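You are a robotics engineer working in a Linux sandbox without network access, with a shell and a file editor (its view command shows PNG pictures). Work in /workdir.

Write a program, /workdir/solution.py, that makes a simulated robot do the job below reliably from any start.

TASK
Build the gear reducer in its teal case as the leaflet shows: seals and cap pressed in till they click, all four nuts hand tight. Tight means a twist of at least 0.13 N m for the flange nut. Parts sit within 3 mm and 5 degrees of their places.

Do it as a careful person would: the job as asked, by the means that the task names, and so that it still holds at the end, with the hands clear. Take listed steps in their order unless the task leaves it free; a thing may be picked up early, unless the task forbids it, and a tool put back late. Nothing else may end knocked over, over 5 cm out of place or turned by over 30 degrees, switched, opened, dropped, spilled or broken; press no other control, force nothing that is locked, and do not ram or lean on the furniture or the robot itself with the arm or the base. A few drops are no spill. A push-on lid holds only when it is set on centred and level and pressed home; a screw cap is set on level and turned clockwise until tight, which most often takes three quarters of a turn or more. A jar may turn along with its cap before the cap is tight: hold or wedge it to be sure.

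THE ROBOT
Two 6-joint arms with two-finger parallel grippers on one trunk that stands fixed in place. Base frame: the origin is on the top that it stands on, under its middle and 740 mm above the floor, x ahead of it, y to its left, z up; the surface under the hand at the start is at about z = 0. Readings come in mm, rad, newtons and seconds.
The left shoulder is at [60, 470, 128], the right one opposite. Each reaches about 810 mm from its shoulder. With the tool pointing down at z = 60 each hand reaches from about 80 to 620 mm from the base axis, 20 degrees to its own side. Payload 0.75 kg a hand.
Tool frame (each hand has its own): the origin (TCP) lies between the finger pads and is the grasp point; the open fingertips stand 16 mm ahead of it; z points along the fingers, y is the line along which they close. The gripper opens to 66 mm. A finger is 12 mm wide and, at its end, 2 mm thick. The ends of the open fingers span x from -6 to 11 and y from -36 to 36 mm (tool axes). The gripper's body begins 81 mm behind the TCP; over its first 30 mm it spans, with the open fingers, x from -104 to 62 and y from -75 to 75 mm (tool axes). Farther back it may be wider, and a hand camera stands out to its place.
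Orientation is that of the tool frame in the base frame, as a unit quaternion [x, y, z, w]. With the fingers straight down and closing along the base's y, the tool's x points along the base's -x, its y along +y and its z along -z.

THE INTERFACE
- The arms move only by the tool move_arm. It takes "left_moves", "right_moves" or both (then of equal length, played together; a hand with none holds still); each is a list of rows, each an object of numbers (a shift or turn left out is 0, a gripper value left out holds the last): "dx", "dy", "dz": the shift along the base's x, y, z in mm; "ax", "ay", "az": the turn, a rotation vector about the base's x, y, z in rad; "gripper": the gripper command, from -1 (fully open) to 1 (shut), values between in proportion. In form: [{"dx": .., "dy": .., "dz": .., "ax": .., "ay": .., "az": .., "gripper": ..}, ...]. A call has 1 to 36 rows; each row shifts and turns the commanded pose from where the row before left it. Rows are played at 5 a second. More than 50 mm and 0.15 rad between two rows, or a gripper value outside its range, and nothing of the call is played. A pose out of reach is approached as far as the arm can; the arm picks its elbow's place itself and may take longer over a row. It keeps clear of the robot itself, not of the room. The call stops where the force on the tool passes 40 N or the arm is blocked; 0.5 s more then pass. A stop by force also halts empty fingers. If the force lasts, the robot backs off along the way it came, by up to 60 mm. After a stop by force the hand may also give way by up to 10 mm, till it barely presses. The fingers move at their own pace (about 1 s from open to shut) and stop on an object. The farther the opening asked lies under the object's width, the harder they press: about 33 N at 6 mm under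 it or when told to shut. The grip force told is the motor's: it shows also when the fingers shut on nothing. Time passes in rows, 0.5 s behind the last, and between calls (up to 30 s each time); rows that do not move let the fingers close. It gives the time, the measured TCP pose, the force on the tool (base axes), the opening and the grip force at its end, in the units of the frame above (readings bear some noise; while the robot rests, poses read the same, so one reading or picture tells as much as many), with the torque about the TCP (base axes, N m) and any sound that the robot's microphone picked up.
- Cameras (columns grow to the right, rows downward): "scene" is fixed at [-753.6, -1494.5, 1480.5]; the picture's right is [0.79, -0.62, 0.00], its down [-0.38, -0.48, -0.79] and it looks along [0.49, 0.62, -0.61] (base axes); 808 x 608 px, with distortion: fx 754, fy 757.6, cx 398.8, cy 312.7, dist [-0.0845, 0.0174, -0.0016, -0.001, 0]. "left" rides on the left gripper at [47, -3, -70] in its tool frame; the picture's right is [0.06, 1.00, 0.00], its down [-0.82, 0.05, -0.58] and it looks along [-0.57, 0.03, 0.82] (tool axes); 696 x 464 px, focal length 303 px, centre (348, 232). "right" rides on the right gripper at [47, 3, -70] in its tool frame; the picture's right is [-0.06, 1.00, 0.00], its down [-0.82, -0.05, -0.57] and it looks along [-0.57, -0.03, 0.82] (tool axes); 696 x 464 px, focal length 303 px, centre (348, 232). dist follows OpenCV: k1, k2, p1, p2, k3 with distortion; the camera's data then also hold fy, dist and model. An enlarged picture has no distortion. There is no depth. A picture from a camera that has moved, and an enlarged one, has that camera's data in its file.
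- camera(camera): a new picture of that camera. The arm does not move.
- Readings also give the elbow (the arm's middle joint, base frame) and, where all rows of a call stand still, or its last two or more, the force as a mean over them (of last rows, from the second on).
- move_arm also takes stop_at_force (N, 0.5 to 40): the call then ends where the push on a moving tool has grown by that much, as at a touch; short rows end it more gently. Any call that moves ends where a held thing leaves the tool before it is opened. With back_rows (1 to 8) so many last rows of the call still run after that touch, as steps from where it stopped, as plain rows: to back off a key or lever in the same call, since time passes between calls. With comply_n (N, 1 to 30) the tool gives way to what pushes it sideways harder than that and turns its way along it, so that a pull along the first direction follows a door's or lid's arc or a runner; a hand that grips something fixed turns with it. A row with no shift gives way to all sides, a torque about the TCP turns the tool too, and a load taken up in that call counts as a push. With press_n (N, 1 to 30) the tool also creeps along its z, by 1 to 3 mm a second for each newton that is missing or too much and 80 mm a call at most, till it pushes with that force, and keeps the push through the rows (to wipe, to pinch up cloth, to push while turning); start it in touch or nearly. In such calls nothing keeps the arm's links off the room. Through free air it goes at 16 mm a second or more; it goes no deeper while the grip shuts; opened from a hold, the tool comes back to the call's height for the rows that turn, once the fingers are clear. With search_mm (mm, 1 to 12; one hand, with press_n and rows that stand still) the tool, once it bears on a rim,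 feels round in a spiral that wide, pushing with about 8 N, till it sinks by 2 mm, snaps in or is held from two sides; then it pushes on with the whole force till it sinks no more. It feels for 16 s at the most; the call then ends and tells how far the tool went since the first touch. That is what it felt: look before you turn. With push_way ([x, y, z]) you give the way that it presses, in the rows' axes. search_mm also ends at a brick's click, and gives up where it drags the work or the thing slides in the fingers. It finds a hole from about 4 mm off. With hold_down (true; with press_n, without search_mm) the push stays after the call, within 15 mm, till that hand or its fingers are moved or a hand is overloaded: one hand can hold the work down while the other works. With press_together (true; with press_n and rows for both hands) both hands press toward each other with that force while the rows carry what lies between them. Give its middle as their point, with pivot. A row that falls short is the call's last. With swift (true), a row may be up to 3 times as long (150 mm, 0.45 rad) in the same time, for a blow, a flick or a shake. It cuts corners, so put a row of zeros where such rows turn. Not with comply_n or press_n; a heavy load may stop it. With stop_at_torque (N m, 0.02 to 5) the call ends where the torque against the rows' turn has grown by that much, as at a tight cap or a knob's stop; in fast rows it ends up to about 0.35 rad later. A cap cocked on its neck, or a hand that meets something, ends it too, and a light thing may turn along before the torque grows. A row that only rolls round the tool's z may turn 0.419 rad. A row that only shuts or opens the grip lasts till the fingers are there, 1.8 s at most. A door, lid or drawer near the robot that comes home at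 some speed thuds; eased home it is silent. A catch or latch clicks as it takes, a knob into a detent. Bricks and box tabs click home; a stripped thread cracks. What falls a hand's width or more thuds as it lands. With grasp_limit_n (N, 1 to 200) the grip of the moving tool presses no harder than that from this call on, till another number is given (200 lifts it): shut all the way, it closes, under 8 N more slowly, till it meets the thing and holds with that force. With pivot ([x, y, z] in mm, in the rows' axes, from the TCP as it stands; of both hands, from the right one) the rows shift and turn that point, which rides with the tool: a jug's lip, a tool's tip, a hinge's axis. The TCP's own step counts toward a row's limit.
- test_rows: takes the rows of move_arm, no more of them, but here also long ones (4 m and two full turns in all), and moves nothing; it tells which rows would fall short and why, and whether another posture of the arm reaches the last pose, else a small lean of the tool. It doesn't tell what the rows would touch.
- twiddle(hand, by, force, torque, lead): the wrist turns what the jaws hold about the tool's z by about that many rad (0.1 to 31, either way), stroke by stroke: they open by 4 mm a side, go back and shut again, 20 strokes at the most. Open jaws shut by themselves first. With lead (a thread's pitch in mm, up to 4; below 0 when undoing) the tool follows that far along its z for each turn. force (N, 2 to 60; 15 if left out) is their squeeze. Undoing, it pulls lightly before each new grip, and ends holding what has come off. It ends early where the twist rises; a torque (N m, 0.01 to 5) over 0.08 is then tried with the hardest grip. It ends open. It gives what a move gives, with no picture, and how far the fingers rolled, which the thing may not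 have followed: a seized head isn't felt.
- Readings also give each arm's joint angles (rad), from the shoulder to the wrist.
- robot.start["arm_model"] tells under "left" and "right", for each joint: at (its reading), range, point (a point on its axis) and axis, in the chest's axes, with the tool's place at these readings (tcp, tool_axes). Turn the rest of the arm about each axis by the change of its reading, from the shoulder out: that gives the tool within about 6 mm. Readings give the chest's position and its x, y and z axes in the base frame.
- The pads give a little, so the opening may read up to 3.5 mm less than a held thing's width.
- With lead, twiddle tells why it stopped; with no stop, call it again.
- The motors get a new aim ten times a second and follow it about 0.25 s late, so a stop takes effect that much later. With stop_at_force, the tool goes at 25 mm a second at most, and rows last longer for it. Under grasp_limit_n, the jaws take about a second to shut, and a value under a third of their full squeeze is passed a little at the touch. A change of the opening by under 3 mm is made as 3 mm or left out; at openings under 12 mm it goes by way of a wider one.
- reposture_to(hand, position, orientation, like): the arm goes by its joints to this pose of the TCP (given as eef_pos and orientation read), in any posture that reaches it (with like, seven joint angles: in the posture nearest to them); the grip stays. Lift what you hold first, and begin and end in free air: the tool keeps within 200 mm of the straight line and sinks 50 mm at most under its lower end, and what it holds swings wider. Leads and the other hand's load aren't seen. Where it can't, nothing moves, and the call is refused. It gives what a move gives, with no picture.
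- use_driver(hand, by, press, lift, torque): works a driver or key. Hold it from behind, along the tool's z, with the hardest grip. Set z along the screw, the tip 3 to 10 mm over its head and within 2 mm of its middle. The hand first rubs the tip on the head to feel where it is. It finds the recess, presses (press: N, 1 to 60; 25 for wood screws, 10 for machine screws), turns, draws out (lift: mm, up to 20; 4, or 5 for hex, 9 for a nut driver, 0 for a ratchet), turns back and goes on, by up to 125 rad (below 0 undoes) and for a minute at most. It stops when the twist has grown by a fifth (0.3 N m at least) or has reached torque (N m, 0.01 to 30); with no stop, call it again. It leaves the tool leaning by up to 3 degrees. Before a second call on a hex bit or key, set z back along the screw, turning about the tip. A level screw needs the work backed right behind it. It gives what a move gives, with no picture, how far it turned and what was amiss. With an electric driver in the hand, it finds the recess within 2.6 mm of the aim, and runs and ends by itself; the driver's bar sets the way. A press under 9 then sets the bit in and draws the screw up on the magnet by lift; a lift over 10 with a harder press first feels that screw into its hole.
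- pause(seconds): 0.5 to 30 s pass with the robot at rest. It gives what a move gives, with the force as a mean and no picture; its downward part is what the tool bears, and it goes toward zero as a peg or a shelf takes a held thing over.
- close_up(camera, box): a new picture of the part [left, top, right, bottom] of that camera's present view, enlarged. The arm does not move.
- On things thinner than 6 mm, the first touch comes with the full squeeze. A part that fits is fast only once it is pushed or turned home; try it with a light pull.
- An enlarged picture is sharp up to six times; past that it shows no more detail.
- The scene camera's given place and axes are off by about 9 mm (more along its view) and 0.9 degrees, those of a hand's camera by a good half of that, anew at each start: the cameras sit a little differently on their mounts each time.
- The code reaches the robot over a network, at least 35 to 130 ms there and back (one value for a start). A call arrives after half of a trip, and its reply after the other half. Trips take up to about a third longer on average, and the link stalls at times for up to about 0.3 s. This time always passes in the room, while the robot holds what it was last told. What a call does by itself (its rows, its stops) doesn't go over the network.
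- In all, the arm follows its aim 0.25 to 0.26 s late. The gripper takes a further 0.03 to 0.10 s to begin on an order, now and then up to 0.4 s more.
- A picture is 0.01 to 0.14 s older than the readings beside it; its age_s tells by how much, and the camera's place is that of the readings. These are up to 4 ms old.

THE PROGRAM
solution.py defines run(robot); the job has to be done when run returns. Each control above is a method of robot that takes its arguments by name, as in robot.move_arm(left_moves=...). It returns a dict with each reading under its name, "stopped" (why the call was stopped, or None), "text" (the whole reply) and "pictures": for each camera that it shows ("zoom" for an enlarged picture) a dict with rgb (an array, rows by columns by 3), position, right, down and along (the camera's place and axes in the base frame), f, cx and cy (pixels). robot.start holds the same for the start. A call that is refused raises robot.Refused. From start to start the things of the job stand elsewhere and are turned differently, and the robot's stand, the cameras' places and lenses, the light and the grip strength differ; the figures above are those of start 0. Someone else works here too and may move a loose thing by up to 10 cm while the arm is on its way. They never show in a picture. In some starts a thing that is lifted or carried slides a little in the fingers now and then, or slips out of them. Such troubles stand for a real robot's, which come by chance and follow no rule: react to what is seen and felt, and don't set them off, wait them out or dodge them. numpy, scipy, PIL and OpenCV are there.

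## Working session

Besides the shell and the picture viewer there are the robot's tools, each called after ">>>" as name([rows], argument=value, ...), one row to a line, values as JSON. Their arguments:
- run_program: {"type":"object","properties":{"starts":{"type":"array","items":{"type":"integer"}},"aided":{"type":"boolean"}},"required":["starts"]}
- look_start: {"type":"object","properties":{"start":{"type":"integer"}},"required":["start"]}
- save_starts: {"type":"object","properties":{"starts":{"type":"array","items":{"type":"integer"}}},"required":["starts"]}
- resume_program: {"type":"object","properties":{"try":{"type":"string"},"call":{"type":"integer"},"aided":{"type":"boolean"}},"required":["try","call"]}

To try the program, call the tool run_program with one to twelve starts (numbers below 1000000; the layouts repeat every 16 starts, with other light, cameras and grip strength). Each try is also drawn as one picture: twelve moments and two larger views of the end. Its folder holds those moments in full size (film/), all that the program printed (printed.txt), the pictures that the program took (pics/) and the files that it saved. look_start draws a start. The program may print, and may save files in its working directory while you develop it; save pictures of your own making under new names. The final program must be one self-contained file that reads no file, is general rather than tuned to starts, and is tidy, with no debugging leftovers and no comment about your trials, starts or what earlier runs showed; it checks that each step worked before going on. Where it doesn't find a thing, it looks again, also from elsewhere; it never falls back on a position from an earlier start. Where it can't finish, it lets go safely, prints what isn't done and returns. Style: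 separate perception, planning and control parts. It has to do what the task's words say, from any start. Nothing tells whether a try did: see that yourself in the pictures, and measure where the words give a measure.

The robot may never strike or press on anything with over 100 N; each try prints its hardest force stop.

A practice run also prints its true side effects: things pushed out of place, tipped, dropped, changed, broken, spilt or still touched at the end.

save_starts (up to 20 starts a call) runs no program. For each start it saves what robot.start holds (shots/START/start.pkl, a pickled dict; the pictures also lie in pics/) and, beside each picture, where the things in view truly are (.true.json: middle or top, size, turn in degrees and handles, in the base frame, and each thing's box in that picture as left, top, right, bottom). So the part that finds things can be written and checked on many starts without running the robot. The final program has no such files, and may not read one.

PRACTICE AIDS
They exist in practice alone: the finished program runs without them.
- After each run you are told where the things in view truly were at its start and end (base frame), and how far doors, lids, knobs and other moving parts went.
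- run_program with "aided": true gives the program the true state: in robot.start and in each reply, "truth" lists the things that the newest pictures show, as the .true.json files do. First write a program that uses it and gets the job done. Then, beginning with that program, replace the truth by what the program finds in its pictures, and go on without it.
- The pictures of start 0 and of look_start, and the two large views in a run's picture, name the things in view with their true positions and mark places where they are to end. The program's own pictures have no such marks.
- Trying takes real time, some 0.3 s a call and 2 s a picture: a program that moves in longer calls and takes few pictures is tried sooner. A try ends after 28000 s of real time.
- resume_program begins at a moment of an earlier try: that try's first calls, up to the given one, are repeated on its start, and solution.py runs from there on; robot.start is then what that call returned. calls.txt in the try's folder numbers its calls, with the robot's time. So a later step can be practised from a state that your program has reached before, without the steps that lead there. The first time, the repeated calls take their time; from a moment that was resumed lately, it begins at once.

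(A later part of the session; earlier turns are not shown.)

>>> run_program(starts=[1], aided=true)

```text
start 1: the program ran to its end; ended at 1 s after 10 calls; force stops 0; side effects: none; picture: runs/002_start1/film.png
truly, at the start (base frame, mm): small ball bearing middle [218.0, -321.0, 6.0], turned -48.0 degrees; small ball bearing middle [91.0, -186.0, 6.0], turned 10.0 degrees; large ball bearing middle [189.0, -414.0, 6.0], turned -106.0 degrees; small ball bearing middle [231.0, 17.0, 6.0], turned -39.0 degrees; small ball bearing middle [77.0, -124.0, 6.0], turned -49.0 degrees; large ball bearing middle [297.0, -187.0, 6.0], turned 86.0 degrees; input pinion shaft middle [577.0, -307.0, 52.0], turned 108.0 degrees; layshaft gear middle [415.0, -478.0, 34.0], turned 163.0 degrees; bronze output wheel middle [181.0, 151.0, 13.0], turned -154.0 degrees; spacer sleeve middle [231.0, -53.0, 8.0], turned -171.0 degrees; green gasket middle [305.0, 344.0, 11.0], turned -90.0 degrees; gear case cover middle [475.0, 251.0, 12.0], turned -90.0 degrees; small oil seal middle [299.0, -252.0, 4.0], turned -109.0 degrees; blind cap middle [393.0, -191.0, 4.0], turned 27.0 degrees; large oil seal middle [417.0, -311.0, 4.0], turned 18.0 degrees; flange nut middle [107.0, 3.0, 6.0], turned 139.0 degrees
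truly, at the end (base frame, mm): small ball bearing middle [218.0, -321.0, 6.0], turned -48.0 degrees; small ball bearing middle [91.0, -186.0, 6.0], turned 10.0 degrees; large ball bearing middle [189.0, -414.0, 6.0], turned -106.0 degrees; small ball bearing middle [231.0, 17.0, 6.0], turned -39.0 degrees; small ball bearing middle [77.0, -124.0, 6.0], turned -49.0 degrees; large ball bearing middle [297.0, -187.0, 6.0], turned 86.0 degrees; input pinion shaft middle [577.0, -307.0, 52.0], turned 108.0 degrees; layshaft gear middle [415.0, -478.0, 34.0], turned 163.0 degrees; bronze output wheel middle [181.0, 151.0, 13.0], turned -154.0 degrees; spacer sleeve middle [231.0, -53.0, 8.0], turned -171.0 degrees; green gasket middle [305.0, 344.0, 11.0], turned -90.0 degrees; gear case cover middle [475.0, 251.0, 12.0], turned -90.0 degrees; small oil seal middle [299.0, -252.0, 4.0], turned -109.0 degrees; blind cap middle [393.0, -191.0, 4.0], turned 27.0 degrees; large oil seal middle [417.0, -311.0, 4.0], turned 18.0 degrees; flange nut middle [107.0, 3.0, 6.0], turned 139.0 degrees
_s': 0.069, 'rgb': (609, 808, 3)}
5.98 times; it has an f, cx and cy of its own {'position': array([-207.3, -498.8,  987.8]), 'right': array([ 0.5856, -0.8106,  0.    ]), 'down': array([-0.6424, -0.4641, -0.6099]), 'along': array([ 0.4944,  0.3572, -0.7925]), 'f': 3948.4, 'cx': -208.1, 'cy': 1281.1, 'age_s': 0.129, 'rgb': (609, 808, 3)}
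6.69 times; it has an f, cx and cy of its own {'position': array([-207.3, -498.8,  987.8]), 'right': array([ 0.5856, -0.8106,  0.    ]), 'down': array([-0.6424, -0.4641, -0.6099]), 'along': array([ 0.4944,  0.3572, -0.7925]), 'f': 4419.3, 'cx': 462.9, 'cy': 1225.4, 'age_s': 0.065, 'rgb': (609, 808, 3)}
6.15 times; it has an f, cx and cy of its own {'position': array([-207.3, -498.8,  987.8]), 'right': array([ 0.5856, -0.8106,  0.    ]), 'down': array([-0.6424, -0.4641, -0.6099]), 'along': array([ 0.4944,  0.3572, -0.7925]), 'f': 4063.1, 'cx': -130.9, 'cy': 967.7, 'age_s': 0.068, 'rgb': (609, 808, 3)}
6.71 times; it has an f, cx and cy of its own {'position': array([-207.3, -498.8,  987.8]), 'right': array([ 0.5856, -0.8106,  0.    ]), 'down': array([-0.6424, -0.4641, -0.6099]), 'along': array([ 0.4944,  0.3572, -0.7925]), 'f': 4428.8, 'cx': 462.7, 'cy': 958.1, 'age_s': 0.081, 'rgb': (609, 808, 3)}
6.09 times; it has an f, cx and cy of its own {'position': array([-207.3, -498.8,  987.8]), 'right': array([ 0.5856, -0.8106,  0.    ]), 'down': array([-0.6424, -0.4641, -0.6099]), 'along': array([ 0.4944,  0.3572, -0.7925]), 'f': 4023.1, 'cx': 29.1, 'cy': 686.1, 'age_s': 0.075, 'rgb': (609, 808, 3)}
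4.07 times; it has an f, cx and cy of its own {'position': array([-207.3, -498.8,  987.8]), 'right': array([ 0.5856, -0.8106,  0.    ]), 'down': array([-0.6424, -0.4641, -0.6099]), 'along': array([ 0.4944,  0.3572, -0.7925]), 'f': 2688.2, 'cx': 439.8, 'cy': 335.5, 'age_s': 0.078, 'rgb': (609, 808, 3)}
6.08 times; it has an f, cx and cy of its own {'position': array([-207.3, -498.8,  987.8]), 'right': array([ 0.5856, -0.8106,  0.    ]), 'down': array([-0.6424, -0.4641, -0.6099]), 'along': array([ 0.4944,  0.3572, -0.7925]), 'f': 4012.7, 'cx': 946.2, 'cy': 806.8, 'age_s': 0.071, 'rgb': (609, 808, 3)}
5.66 times; it has an f, cx and cy of its own {'position': array([-207.3, -498.8,  987.8]), 'right': array([ 0.5856, -0.8106,  0.    ]), 'down': array([-0.6424, -0.4641, -0.6099]), 'along': array([ 0.4944,  0.3572, -0.7925]), 'f': 3735.2, 'cx': 1424.2, 'cy': 603.8, 'age_s': 0.084, 'rgb': (609, 808, 3)}
['Refused', '_answer', '_n', 'start']
```

```bash
cd /workdir; ls -R runs/002_start1 | head -60; cat runs/002_start1/calls.txt
```

```text
runs/002_start1:
calls.txt
film
film.png
pics
printed.txt
solution.py

runs/002_start1/film:
00_0s.png
01_0s.png
02_0s.png
03_0s.png
04_0s.png
05_0s.png
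06_1s.png
07_1s.png
08_1s.png
09_1s.png
10_1s.png
11_1s.png

runs/002_start1/pics:
000_left.json
000_left.png
000_right.json
000_right.png
000_scene.json
000_scene.png
001_zoom.json
001_zoom.png
002_zoom.json
002_zoom.png
003_zoom.json
003_zoom.png
004_zoom.json
004_zoom.png
005_zoom.json
005_zoom.png
006_zoom.json
006_zoom.png
007_zoom.json
007_zoom.png
008_zoom.json
008_zoom.png
009_zoom.json
009_zoom.png
010_zoom.json
010_zoom.png
1 0.1 s close_up
2 0.1 s close_up
3 0.2 s close_up
4 0.3 s close_up
5 0.3 s close_up
6 0.4 s close_up
7 0.5 s close_up
8 0.6 s close_up
9 0.6 s close_up
10 0.7 s close_up
```

View /workdir/runs/002_start1/pics/001_zoom.png

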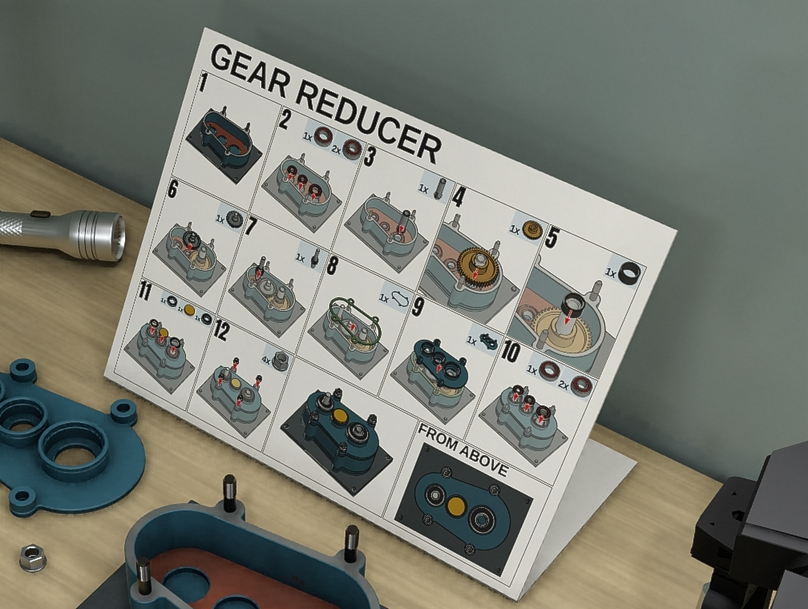

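```bash
cd /workdir; python3 -c "
import cv2, numpy as np
ims=[cv2.imread(f'runs/002_start1/pics/{i:03d}_zoom.png') for i in range(2,11)]
for k in range(2):
    g=np.vstack([np.hstack(ims[4*k:4*k+2]),np.hstack(ims[4*k+2:4*k+4])])
    cv2.imwrite(f'pics/a{k}.png',g)
"
```

```text
(no output)
```

View /workdir/pics/a0.png

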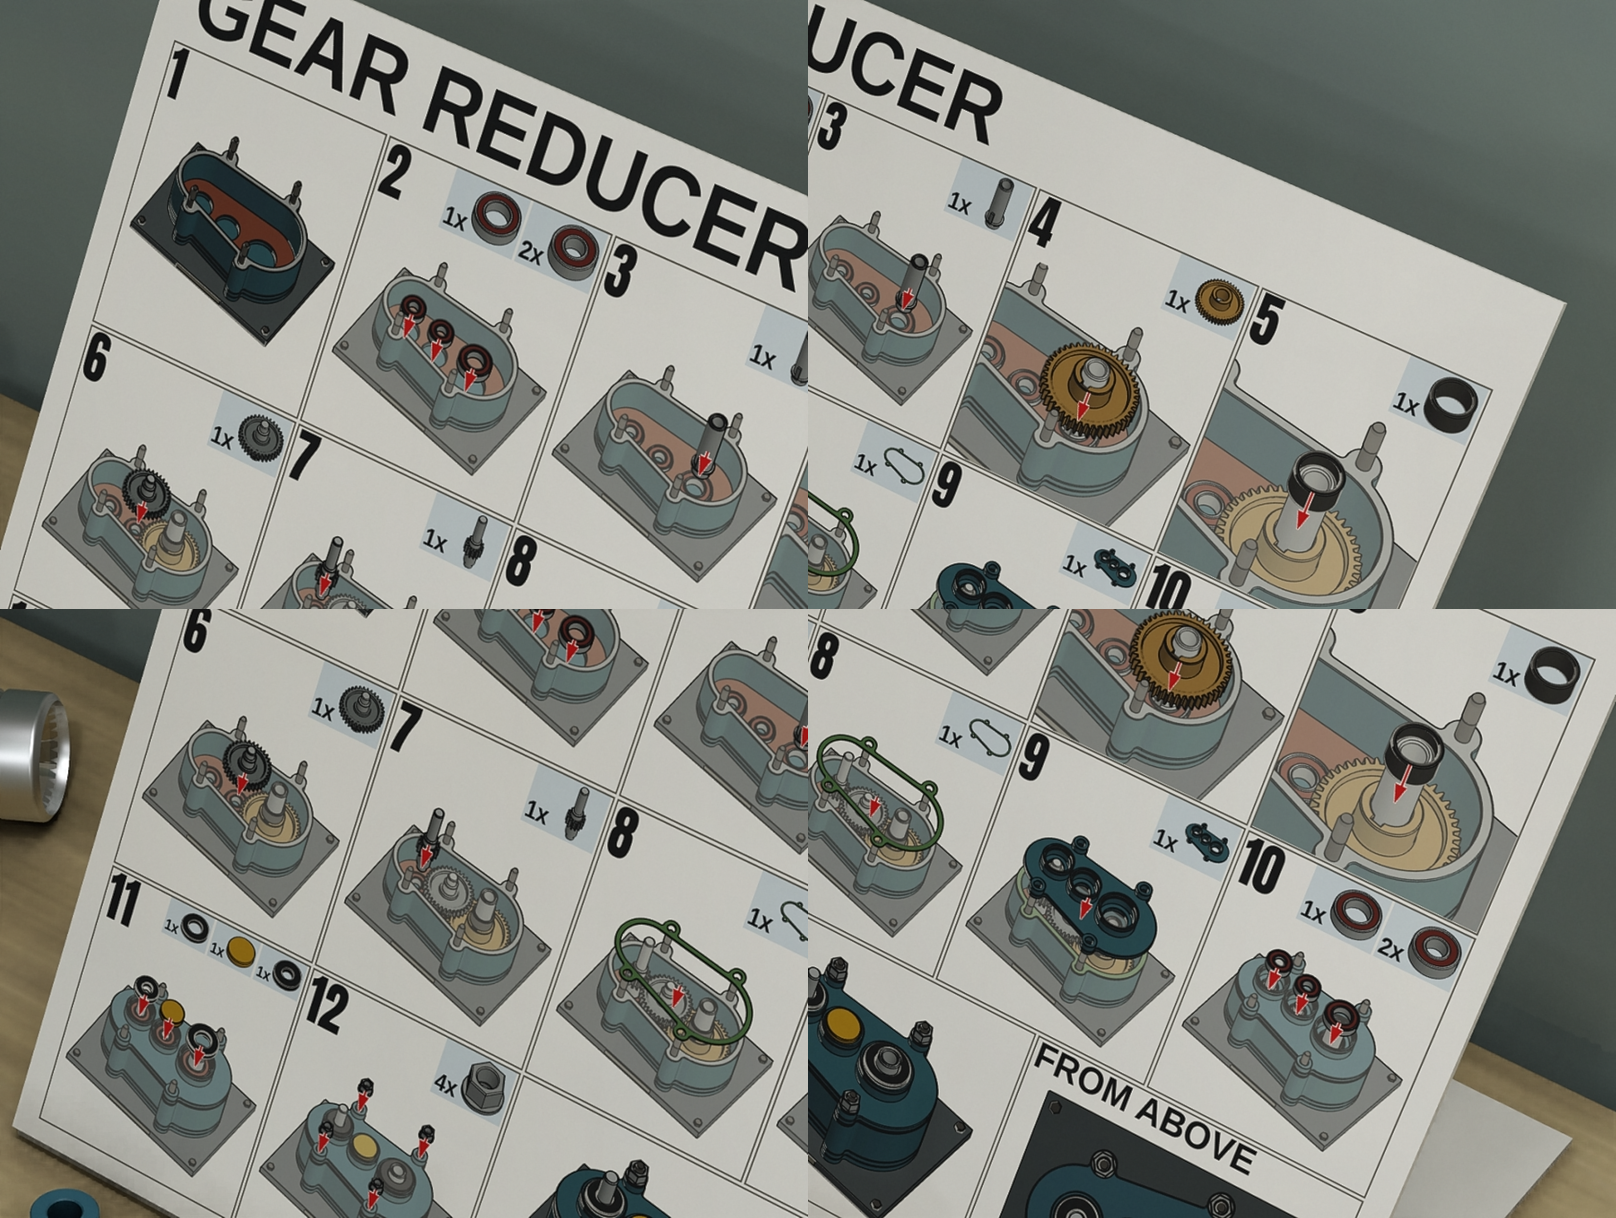

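View /workdir/pics/a1.png

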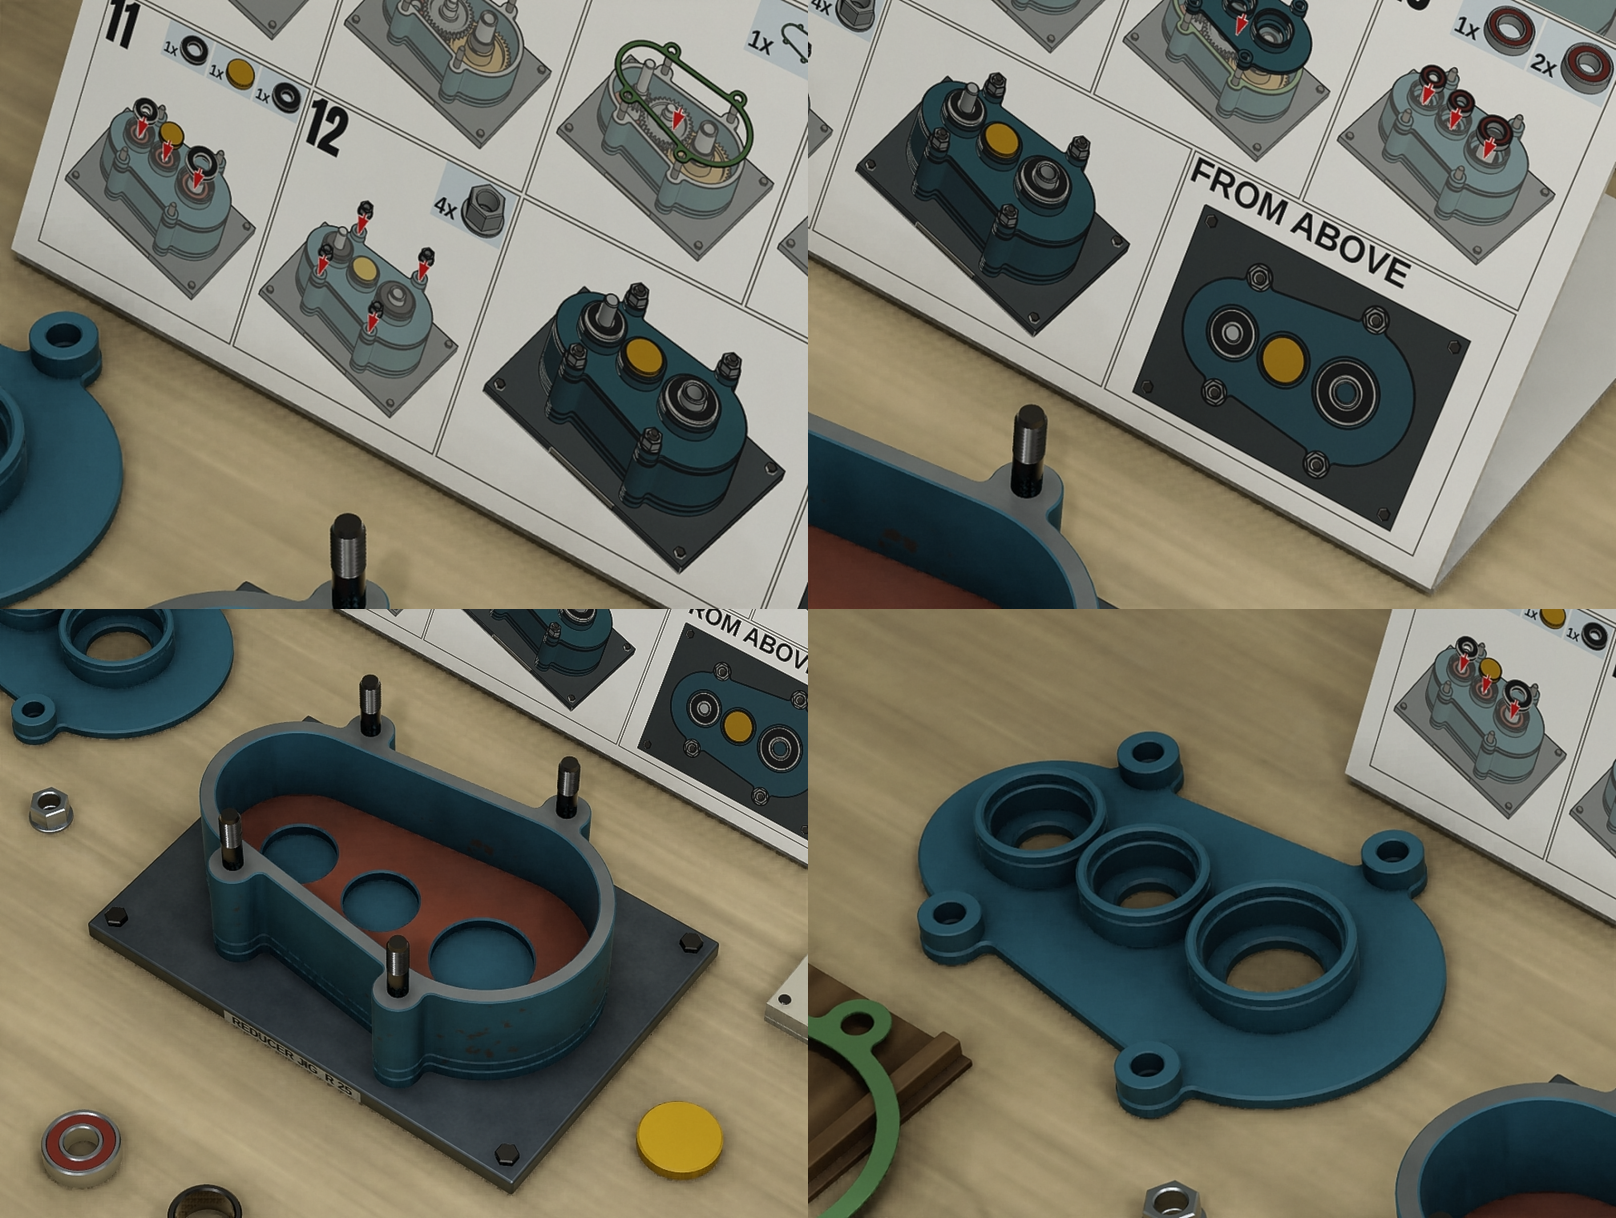

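```bash
cd /workdir; cat > solution.py <<'E'
import numpy as np, cv2, time, os
def show(r,h='right'):
    print(r['clock'], r[h+'_eef_pos'], r[h+'_orientation'], r[h+'_wrist_force'], r[h+'_torque'], r[h+'_gripper_width'], r['stopped'], list(r['pictures']), round(time.time()%1000,2))
def run(robot):
    print(os.getcwd(), os.cpu_count())
    show(robot.start)
    r=robot.move_arm(right_moves=[{'dz':0}]); show(r); print(r['text']); print(r.keys())
    for k in range(3):
        r=robot.move_arm(right_moves=[{'dz':0}]); show(r)
    r=robot.move_arm(right_moves=[{'dx':-20,'dy':30,'dz':-10}]*5); show(r)
    for k in range(3):
        r=robot.move_arm(right_moves=[{'dz':0}]); show(r)
    for ax in ['dx','dy','dz']:
        for sg in [1,-1]:
            for k in range(8):
                r=robot.move_arm(right_moves=[{ax:sg*1.0}]); print(ax,sg,end=' '); show(r)
    r=robot.camera(camera='right'); print(r['text'], r.keys(), time.time()%1000)
    r=robot.close_up(camera='right',box=[232,155,464,309]); print(r['text'], r.keys(), time.time()%1000)
    r=robot.test_rows(right_moves=[{'dy':300}]); print(r['text'], r.keys())
    r=robot.pause(seconds=10); show(r)
E
```

```text
(no output)
```

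>>> run_program(starts=[1])

```text
start 1: the program ran to its end; ended at 54 s after 60 calls; force stops 0; side effects: none; picture: runs/003_start1/film.png
truly, at the start (base frame, mm): small ball bearing middle [218.0, -321.0, 6.0], turned -48.0 degrees; small ball bearing middle [91.0, -186.0, 6.0], turned 10.0 degrees; large ball bearing middle [189.0, -414.0, 6.0], turned -106.0 degrees; small ball bearing middle [231.0, 17.0, 6.0], turned -39.0 degrees; small ball bearing middle [77.0, -124.0, 6.0], turned -49.0 degrees; large ball bearing middle [297.0, -187.0, 6.0], turned 86.0 degrees; input pinion shaft middle [577.0, -307.0, 52.0], turned 108.0 degrees; layshaft gear middle [415.0, -478.0, 34.0], turned 163.0 degrees; bronze output wheel middle [181.0, 151.0, 13.0], turned -154.0 degrees; spacer sleeve middle [231.0, -53.0, 8.0], turned -171.0 degrees; green gasket middle [305.0, 344.0, 11.0], turned -90.0 degrees; gear case cover middle [475.0, 251.0, 12.0], turned -90.0 degrees; small oil seal middle [299.0, -252.0, 4.0], turned -109.0 degrees; blind cap middle [393.0, -191.0, 4.0], turned 27.0 degrees; large oil seal middle [417.0, -311.0, 4.0], turned 18.0 degrees; flange nut middle [107.0, 3.0, 6.0], turned 139.0 degrees
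truly, at the end (base frame, mm): small ball bearing middle [218.0, -321.0, 6.0], turned -48.0 degrees; small ball bearing middle [91.0, -186.0, 6.0], turned 10.0 degrees; large ball bearing middle [189.0, -414.0, 6.0], turned -106.0 degrees; small ball bearing middle [231.0, 17.0, 6.0], turned -39.0 degrees; small ball bearing middle [77.0, -124.0, 6.0], turned -49.0 degrees; large ball bearing middle [297.0, -187.0, 6.0], turned 86.0 degrees; hollow output shaft middle [264.0, -429.0, 44.0], turned 69.0 degrees; input pinion shaft middle [577.0, -307.0, 52.0], turned 108.0 degrees; layshaft gear middle [415.0, -478.0, 34.0], turned 163.0 degrees; bronze output wheel middle [181.0, 151.0, 13.0], turned -154.0 degrees; spacer sleeve middle [231.0, -53.0, 8.0], turned -171.0 degrees; green gasket middle [305.0, 344.0, 11.0], turned -90.0 degrees; gear case cover middle [475.0, 251.0, 12.0], turned -90.0 degrees; small oil seal middle [299.0, -252.0, 4.0], turned -109.0 degrees; blind cap middle [393.0, -191.0, 4.0], turned 27.0 degrees; large oil seal middle [417.0, -311.0, 4.0], turned 18.0 degrees
1.6] [0.0, 0.01, 0.0] 66.0 None [] 691.96
dz 1 32.9 [283.0, -267.2, 235.3] [-0.001, 1.0, -0.005, -0.004] [1.0, 0.6, -0.6] [0.04, -0.03, -0.03] 66.0 None [] 692.75
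dz 1 33.7 [283.4, -267.7, 235.4] [-0.001, 1.0, -0.005, -0.004] [0.1, 1.1, -0.6] [0.06, -0.07, 0.0] 66.0 None [] 693.41
dz 1 34.5 [282.9, -268.2, 235.6] [-0.001, 1.0, -0.007, -0.006] [-0.6, -0.6, -1.6] [0.03, -0.07, 0.01] 66.0 None [] 693.82
dz 1 35.2 [282.6, -268.7, 236.5] [-0.001, 1.0, -0.007, -0.007] [-1.4, -0.1, -2.0] [0.06, -0.07, -0.01] 66.0 None [] 694.26
dz 1 36.0 [282.5, -268.6, 237.6] [-0.001, 1.0, -0.007, -0.006] [-0.5, -0.5, -2.8] [0.06, -0.05, -0.01] 66.0 None [] 694.87
dz 1 36.8 [282.4, -268.6, 238.7] [-0.001, 1.0, -0.007, -0.006] [-1.6, -0.8, -2.9] [0.07, -0.08, -0.02] 66.0 None [] 695.33
dz 1 37.5 [282.5, -268.4, 239.9] [-0.001, 1.0, -0.007, -0.006] [-0.9, -1.5, -2.2] [0.07, -0.06, 0.02] 66.0 None [] 695.69
dz -1 38.3 [282.6, -268.4, 240.0] [-0.001, 1.0, -0.007, -0.006] [-0.5, -0.5, -1.0] [0.02, -0.01, 0.01] 66.0 None [] 696.67
dz -1 39.0 [282.7, -268.2, 240.1] [-0.001, 1.0, -0.006, -0.005] [0.9, 1.4, 1.0] [-0.03, 0.07, 0.03] 66.0 None [] 697.28
dz -1 39.8 [282.7, -268.2, 240.1] [-0.001, 1.0, -0.006, -0.005] [1.1, 1.4, 2.6] [-0.09, 0.06, -0.05] 66.0 None [] 697.86
dz -1 40.6 [283.0, -267.7, 240.0] [-0.001, 1.0, -0.005, -0.004] [1.4, 1.1, 0.9] [-0.05, 0.06, 0.02] 66.0 None [] 698.49
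dz -1 41.3 [283.0, -268.0, 238.9] [-0.001, 1.0, -0.005, -0.004] [1.5, 1.5, 1.9] [-0.05, 0.05, -0.02] 66.0 None [] 699.16
dz -1 42.1 [283.5, -267.6, 238.8] [-0.001, 1.0, -0.004, -0.003] [1.2, 1.8, 1.7] [-0.05, 0.05, 0.0] 66.0 None [] 699.79
dz -1 42.9 [283.5, -267.6, 237.9] [-0.001, 1.0, -0.004, -0.003] [2.0, 1.7, 1.7] [-0.1, 0.07, -0.03] 66.0 None [] 700.27
dz -1 43.6 [283.5, -267.8, 236.5] [-0.001, 1.0, -0.004, -0.003] [2.3, 0.8, 1.7] [-0.08, 0.07, 0.01] 66.0 None [] 701.24
taken dict_keys(['stopped', 'text', 'taken', 'pictures']) 701.8500616550446
3.00 times; it has an f, cx and cy of its own dict_keys(['stopped', 'text', '3.00 times; it has an f, cx and cy of its own', 'pictures']) 702.3552711009979
right hand would fall short: row 1 (row 1: the arm is stretched; short by 26.0 mm and 0.0 rad; no clear posture reaches the last pose from here; it does with the tool turned by [0.524, 0.0, 0.0] rad about the base axes) dict_keys(['stopped', 'text', 'right hand would fall short', 'pictures'])
54.4 [282.8, -268.1, 234.9] [-0.001, 1.0, -0.005, -0.003] [1.1, 0.5, -0.4] [-0.05, -0.01, 0.0] 66.0 None [] 707.77
```

```bash
cd /workdir; cat runs/003_start1/printed.txt
```

```text
/workdir/runs/003_start1 2
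0.0 [383.4, -418.8, 286.2] [0.0, 1.0, 0.0, -0.005] [-0.6, 0.3, 0.0] [0.01, -0.02, 0.03] 66.0 None ['scene', 'right', 'left'] 666.89
0.8 [383.4, -418.8, 286.2] [0.0, 1.0, 0.0, -0.005] [0.5, 1.1, 1.9] [-0.06, 0.05, -0.01] 66.0 None [] 667.61
clock: 0.8
left_eef_pos: [397.1, 471.0, 281.9]
left_orientation: [0.0, 1.0, 0.002, -0.004]
left_wrist_force: [2.2, 0.1, 0.6]
left_mean force: [0.79, 0.21, 0.59]
left_torque: [0.0, 0.08, 0.0]
left_gripper_width: 66.0
left_gripper_force: 0.0
left_joint angles: [-0.002, -0.056, 0.0, 1.457, -0.003, 1.749, -0.002]
left_elbow: [103.1, 470.0, 431.0]
right_eef_pos: [383.4, -418.8, 286.2]
right_orientation: [0.0, 1.0, 0.0, -0.005]
right_wrist_force: [0.5, 1.1, 1.9]
right_mean force: [1.02, 0.47, 0.76]
right_torque: [-0.06, 0.05, -0.01]
right_gripper_width: 66.0
right_gripper_force: 0.1
right_joint angles: [0.155, -0.082, 0.0, 1.473, 0.002, 1.763, 0.155]
right_elbow: [93.8, -465.0, 431.9]
right joints allow a turn about the tool's z of: [2.793, -3.142]
chest position: [0.1, 0.1, 127.9]
chest axes: [[1.0, 0.0, 0.0], [0.0, 1.0, 0.0], [0.0, 0.0, 1.0]]
dict_keys(['stopped', 'text', 'clock', 'left_eef_pos', 'left_orientation', 'left_wrist_force', 'left_mean force', 'left_torque', 'left_gripper_width', 'left_gripper_force', 'left_joint angles', 'left_elbow', 'right_eef_pos', 'right_orientation', 'right_wrist_force', 'right_mean force', 'right_torque', 'right_gripper_width', 'right_gripper_force', 'right_joint angles', 'right_elbow', "right joints allow a turn about the tool's z of", 'chest position', 'chest axes', 'pictures'])
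1.6 [383.3, -418.8, 286.1] [0.0, 1.0, 0.0, -0.005] [1.8, 0.1, 1.7] [0.02, 0.07, 0.02] 66.0 None [] 668.29
2.3 [383.3, -418.8, 286.0] [0.0, 1.0, 0.0, -0.005] [0.7, 0.0, 0.3] [-0.02, 0.07, -0.03] 66.0 None [] 668.88
3.1 [383.3, -418.8, 286.0] [0.0, 1.0, 0.0, -0.005] [1.0, 0.5, 0.6] [0.01, 0.1, -0.01] 66.0 None [] 669.39
4.6 [286.1, -269.3, 238.9] [0.001, 1.0, -0.004, -0.003] [1.1, 1.2, 1.1] [-0.05, 0.05, 0.04] 66.0 None [] 670.43
5.4 [285.1, -268.4, 238.4] [0.0, 1.0, -0.004, -0.003] [0.9, 0.6, 1.2] [-0.02, 0.08, -0.01] 66.0 None [] 670.94
6.2 [285.0, -268.4, 238.2] [0.0, 1.0, -0.004, -0.003] [1.3, 0.4, 1.4] [-0.03, 0.08, -0.02] 66.0 None [] 671.82
6.9 [285.0, -268.4, 238.1] [0.0, 1.0, -0.004, -0.003] [2.3, 0.7, 2.0] [-0.02, 0.06, 0.0] 66.0 None [] 672.21
dx 1 7.7 [285.0, -268.3, 238.0] [0.0, 1.0, -0.004, -0.003] [1.4, 0.1, 0.9] [-0.04, 0.08, -0.01] 66.0 None [] 672.73
dx 1 8.4 [285.0, -268.2, 237.9] [0.0, 1.0, -0.004, -0.003] [0.2, -0.4, 0.6] [-0.06, 0.07, -0.01] 66.0 None [] 673.35
dx 1 9.2 [285.0, -268.2, 237.9] [0.0, 1.0, -0.004, -0.003] [-0.1, -0.9, 0.7] [-0.03, 0.06, 0.04] 66.0 None [] 673.77
dx 1 10.0 [285.1, -268.3, 238.0] [0.0, 1.0, -0.003, -0.003] [0.2, 0.2, -0.2] [-0.06, 0.05, 0.02] 66.0 None [] 674.19
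dx 1 10.8 [285.8, -268.7, 237.9] [-0.001, 1.0, -0.003, -0.003] [-1.0, -0.7, -1.6] [0.0, 0.0, -0.01] 66.0 None [] 674.59
dx 1 11.5 [286.6, -269.7, 238.0] [-0.001, 1.0, -0.003, -0.003] [-0.5, -0.5, 0.4] [-0.03, 0.11, -0.02] 66.0 None [] 675.71
dx 1 12.3 [287.4, -269.4, 238.0] [-0.001, 1.0, -0.003, -0.002] [-1.1, -0.4, 0.2] [-0.08, 0.11, -0.02] 66.0 None [] 676.38
dx 1 13.0 [287.9, -269.9, 238.1] [-0.001, 1.0, -0.003, -0.002] [-1.7, -1.3, -0.4] [-0.05, 0.07, 0.0] 66.0 None [] 677.06
dx -1 13.8 [288.0, -269.9, 238.1] [-0.001, 1.0, -0.003, -0.002] [-0.6, -0.7, -0.2] [-0.03, 0.06, -0.06] 66.0 None [] 677.75
dx -1 14.6 [288.1, -269.9, 238.1] [-0.001, 1.0, -0.003, -0.002] [0.1, 0.7, 1.1] [-0.04, 0.05, 0.01] 66.0 None [] 678.29
dx -1 15.3 [287.9, -269.7, 238.0] [0.0, 1.0, -0.003, -0.002] [-1.2, -0.9, 1.4] [-0.02, 0.08, 0.04] 66.0 None [] 678.95
dx -1 16.1 [287.6, -269.4, 237.9] [0.0, 1.0, -0.003, -0.002] [0.0, 0.4, 0.7] [-0.02, 0.07, 0.04] 66.0 None [] 679.47
dx -1 16.9 [287.1, -269.1, 237.7] [0.0, 1.0, -0.003, -0.002] [1.4, 1.2, 1.9] [-0.02, 0.11, -0.03] 66.0 None [] 680.37
dx -1 17.6 [286.1, -268.9, 236.4] [0.0, 1.0, -0.003, -0.003] [2.3, 0.9, 1.8] [-0.08, 0.07, 0.02] 66.0 None [] 680.95
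dx -1 18.4 [285.6, -268.3, 236.2] [0.0, 1.0, -0.003, -0.003] [1.0, 0.2, 1.8] [-0.02, 0.04, -0.01] 66.0 None [] 681.48
dx -1 19.1 [284.6, -268.1, 235.5] [0.0, 1.0, -0.004, -0.004] [1.5, 1.9, 1.9] [0.0, 0.0, -0.02] 66.0 None [] 681.99
dy 1 19.9 [284.0, -267.4, 235.5] [0.0, 1.0, -0.004, -0.004] [1.1, 1.0, 1.2] [0.04, 0.01, 0.0] 66.0 None [] 682.47
dy 1 20.7 [283.6, -267.0, 235.5] [0.0, 1.0, -0.004, -0.004] [0.5, 1.7, -0.2] [0.02, 0.0, 0.04] 66.0 None [] 682.87
dy 1 21.4 [283.2, -266.8, 235.7] [0.0, 1.0, -0.004, -0.004] [0.8, -0.3, -0.7] [0.0, 0.01, 0.02] 66.0 None [] 683.32
dy 1 22.2 [282.9, -266.5, 235.8] [0.0, 1.0, -0.004, -0.004] [-0.3, -0.4, -1.1] [0.02, -0.03, -0.01] 66.0 None [] 684.1
dy 1 23.0 [282.0, -265.6, 235.7] [0.0, 1.0, -0.004, -0.004] [-1.5, -2.0, -2.2] [-0.04, -0.02, 0.01] 66.0 None [] 684.52
dy 1 23.7 [281.4, -264.9, 236.2] [0.0, 1.0, -0.004, -0.004] [-1.2, -1.7, -1.9] [-0.03, 0.05, 0.01] 66.0 None [] 684.91
dy 1 24.5 [281.5, -264.7, 236.4] [0.0, 1.0, -0.004, -0.003] [-2.0, -2.3, -1.3] [-0.04, 0.06, -0.01] 66.0 None [] 685.5
dy 1 25.2 [281.2, -263.8, 236.5] [0.0, 1.0, -0.004, -0.003] [-1.6, -2.7, -1.6] [-0.04, 0.02, 0.05] 66.0 None [] 685.89
dy -1 26.0 [281.4, -263.7, 236.8] [0.0, 1.0, -0.004, -0.002] [-1.6, -1.6, -0.8] [0.02, 0.03, -0.04] 66.0 None [] 686.42
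dy -1 26.8 [281.5, -263.6, 236.9] [0.0, 1.0, -0.004, -0.002] [-0.3, -0.7, -0.5] [0.03, -0.04, -0.02] 66.0 None [] 686.89
dy -1 27.5 [281.6, -263.6, 237.0] [0.0, 1.0, -0.003, -0.002] [-0.3, -0.6, -1.4] [0.03, -0.03, 0.02] 66.0 None [] 687.66
dy -1 28.3 [282.2, -264.2, 237.0] [-0.001, 1.0, -0.003, -0.002] [-0.1, -0.1, 0.7] [-0.01, 0.02, 0.01] 66.0 None [] 688.45
dy -1 29.0 [282.8, -264.8, 236.9] [-0.001, 1.0, -0.003, -0.002] [0.9, 1.2, 1.5] [-0.02, 0.06, 0.0] 66.0 None [] 689.27
dy -1 29.9 [282.7, -265.7, 236.1] [-0.001, 1.0, -0.004, -0.003] [0.8, 2.4, 1.7] [-0.05, 0.06, 0.0] 66.0 None [] 690.14
dy -1 30.6 [282.9, -266.2, 235.7] [-0.001, 1.0, -0.004, -0.003] [0.9, 1.8, 1.2] [-0.03, 0.03, -0.01] 66.0 None [] 690.93
dy -1 31.4 [282.8, -266.7, 235.4] [-0.001, 1.0, -0.005, -0.003] [1.7, 1.7, 1.4] [0.0, 0.05, 0.0] 66.0 None [] 691.58
dz 1 32.2 [283.1, -267.1, 235.3] [-0.001, 1.0, -0.005, -0.004] [1.9, 1.8, 1.6] [0.0, 0.01, 0.0] 66.0 None [] 691.96
dz 1 32.9 [283.0, -267.2, 235.3] [-0.001, 1.0, -0.005, -0.004] [1.0, 0.6, -0.6] [0.04, -0.03, -0.03] 66.0 None [] 692.75
dz 1 33.7 [283.4, -267.7, 235.4] [-0.001, 1.0, -0.005, -0.004] [0.1, 1.1, -0.6] [0.06, -0.07, 0.0] 66.0 None [] 693.41
dz 1 34.5 [282.9, -268.2, 235.6] [-0.001, 1.0, -0.007, -0.006] [-0.6, -0.6, -1.6] [0.03, -0.07, 0.01] 66.0 None [] 693.82
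dz 1 35.2 [282.6, -268.7, 236.5] [-0.001, 1.0, -0.007, -0.007] [-1.4, -0.1, -2.0] [0.06, -0.07, -0.01] 66.0 None [] 694.26
dz 1 36.0 [282.5, -268.6, 237.6] [-0.001, 1.0, -0.007, -0.006] [-0.5, -0.5, -2.8] [0.06, -0.05, -0.01] 66.0 None [] 694.87
dz 1 36.8 [282.4, -268.6, 238.7] [-0.001, 1.0, -0.007, -0.006] [-1.6, -0.8, -2.9] [0.07, -0.08, -0.02] 66.0 None [] 695.33
dz 1 37.5 [282.5, -268.4, 239.9] [-0.001, 1.0, -0.007, -0.006] [-0.9, -1.5, -2.2] [0.07, -0.06, 0.02] 66.0 None [] 695.69
dz -1 38.3 [282.6, -268.4, 240.0] [-0.001, 1.0, -0.007, -0.006] [-0.5, -0.5, -1.0] [0.02, -0.01, 0.01] 66.0 None [] 696.67
dz -1 39.0 [282.7, -268.2, 240.1] [-0.001, 1.0, -0.006, -0.005] [0.9, 1.4, 1.0] [-0.03, 0.07, 0.03] 66.0 None [] 697.28
dz -1 39.8 [282.7, -268.2, 240.1] [-0.001, 1.0, -0.006, -0.005] [1.1, 1.4, 2.6] [-0.09, 0.06, -0.05] 66.0 None [] 697.86
dz -1 40.6 [283.0, -267.7, 240.0] [-0.001, 1.0, -0.005, -0.004] [1.4, 1.1, 0.9] [-0.05, 0.06, 0.02] 66.0 None [] 698.49
dz -1 41.3 [283.0, -268.0, 238.9] [-0.001, 1.0, -0.005, -0.004] [1.5, 1.5, 1.9] [-0.05, 0.05, -0.02] 66.0 None [] 699.16
dz -1 42.1 [283.5, -267.6, 238.8] [-0.001, 1.0, -0.004, -0.003] [1.2, 1.8, 1.7] [-0.05, 0.05, 0.0] 66.0 None [] 699.79
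dz -1 42.9 [283.5, -267.6, 237.9] [-0.001, 1.0, -0.004, -0.003] [2.0, 1.7, 1.7] [-0.1, 0.07, -0.03] 66.0 None [] 700.27
dz -1 43.6 [283.5, -267.8, 236.5] [-0.001, 1.0, -0.004, -0.003] [2.3, 0.8, 1.7] [-0.08, 0.07, 0.01] 66.0 None [] 701.24
taken dict_keys(['stopped', 'text', 'taken', 'pictures']) 701.8500616550446
3.00 times; it has an f, cx and cy of its own dict_keys(['stopped', 'text', '3.00 times; it has an f, cx and cy of its own', 'pictures']) 702.3552711009979
right hand would fall short: row 1 (row 1: the arm is stretched; short by 26.0 mm and 0.0 rad; no clear posture reaches the last pose from here; it does with the tool turned by [0.524, 0.0, 0.0] rad about the base axes) dict_keys(['stopped', 'text', 'right hand would fall short', 'pictures'])
54.4 [282.8, -268.1, 234.9] [-0.001, 1.0, -0.005, -0.003] [1.1, 0.5, -0.4] [-0.05, -0.01, 0.0] 66.0 None [] 707.77
```

```bash
mkdir -p /workdir/dev; cd /workdir; cat > dev/xlib.py <<'E'
import numpy as np, cv2, time, pickle, json
from scipy.spatial.transform import Rotation as Rot
DOWN=np.array([[-1.,0,0],[0,1,0],[0,0,-1]])
def Rz(a): return Rot.from_rotvec([0,0,a]).as_matrix()
def Rv(v): return Rot.from_rotvec(v).as_matrix()
def rv(R): return Rot.from_matrix(R).as_rotvec()
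class X:
    def __init__(s,robot):
        s.robot=robot; s.r=robot.start; s.cmd={h:s.pose(h) for h in('left','right')}; s.log=[]; s.n=0
    def pose(s,h): return np.array(s.r[h+'_eef_pos']),Rot.from_quat(s.r[h+'_orientation']).as_matrix()
    def rows(s,h,p,R,grip=None,step=50,n=None):
        p0,R0=s.cmd[h]; d=np.array(p)-p0; w=rv(R@R0.T)
        n=n or int(max(1,np.ceil(np.linalg.norm(d)/(step*.99)),np.ceil(np.linalg.norm(w)/.148)))
        row=dict(zip(('dx','dy','dz','ax','ay','az'),map(float,np.r_[d,w]/n)))
        if grip is not None: row['gripper']=grip
        s.cmd[h]=(np.array(p,float),R)
        return [dict(row) for _ in range(n)]
    def go(s,h,p,R,grip=None,step=50,hold=1,**kw):
        rows=s.rows(h,p,R,grip,step)+[{'dz':0}]*hold
        for i in range(0,len(rows),36):
            s.r=s.robot.move_arm(**{h+'_moves':rows[i:i+36]},**kw)
            if s.r['stopped']:
                print('STOP',s.r['stopped']); s.cmd[h]=s.pose(h); break
        return s.r
    def pic(s,h,box=None,tag=''):
        r=s.robot.camera(camera=h) if box is None else s.robot.close_up(camera=h,box=box)
        p=list(r['pictures'].values())[0]
        s.log.append(dict(tag=tag,hand=h,pic=p,r={k:v for k,v in s.r.items() if k not in('pictures',)},cmd=dict(s.cmd),truth=r.get('truth')))
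        return p
    def save(s):
        pickle.dump(dict(log=s.log,model=s.robot.start.get('arm_model')),open('log.pkl','wb'))
    def show(s,h,t=''):
        r=s.r; print(t,r['clock'],r[h+'_eef_pos'],np.round(s.cmd[h][0],1),r[h+'_orientation'],r[h+'_wrist_force'],r[h+'_gripper_width'],r[h+'_joint angles'],r['stopped'],round(time.time()%10000,1))
E
cat > solution.py <<'E'
import sys; sys.path.insert(0,'/workdir/dev')
from xlib import *
def run(robot):
    x=X(robot)
    x.show('left')
    x.go('left',[300,470,300],DOWN)
    x.go('right',[300,-470,300],DOWN)
    x.pic('scene')
    x.show('left')
    for p,yaw in [((300,-60,200),0),((320,-60,150),0),((360,-100,150),0.8),((370,-140,150),1.57),((260,-20,150),0),((220,-60,130),0),((300,-120,260),.6)]:
        x.go('right',p,Rz(yaw)@DOWN); x.show('right'); x.pic('right'); x.show('right'); x.pic('right',[174,0,522,232]); x.show('right')
    x.go('right',[300,-470,300],DOWN)
    for p,yaw in [((300,60,200),0),((320,60,150),0),((360,100,150),-0.8),((370,140,150),-1.57),((260,20,150),0),((220,60,130),0),((300,120,260),-.6)]:
        x.go('left',p,Rz(yaw)@DOWN); x.show('left'); x.pic('left'); x.pic('left',[174,0,522,232])
    x.save()
E
```

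```text
(no output)
```

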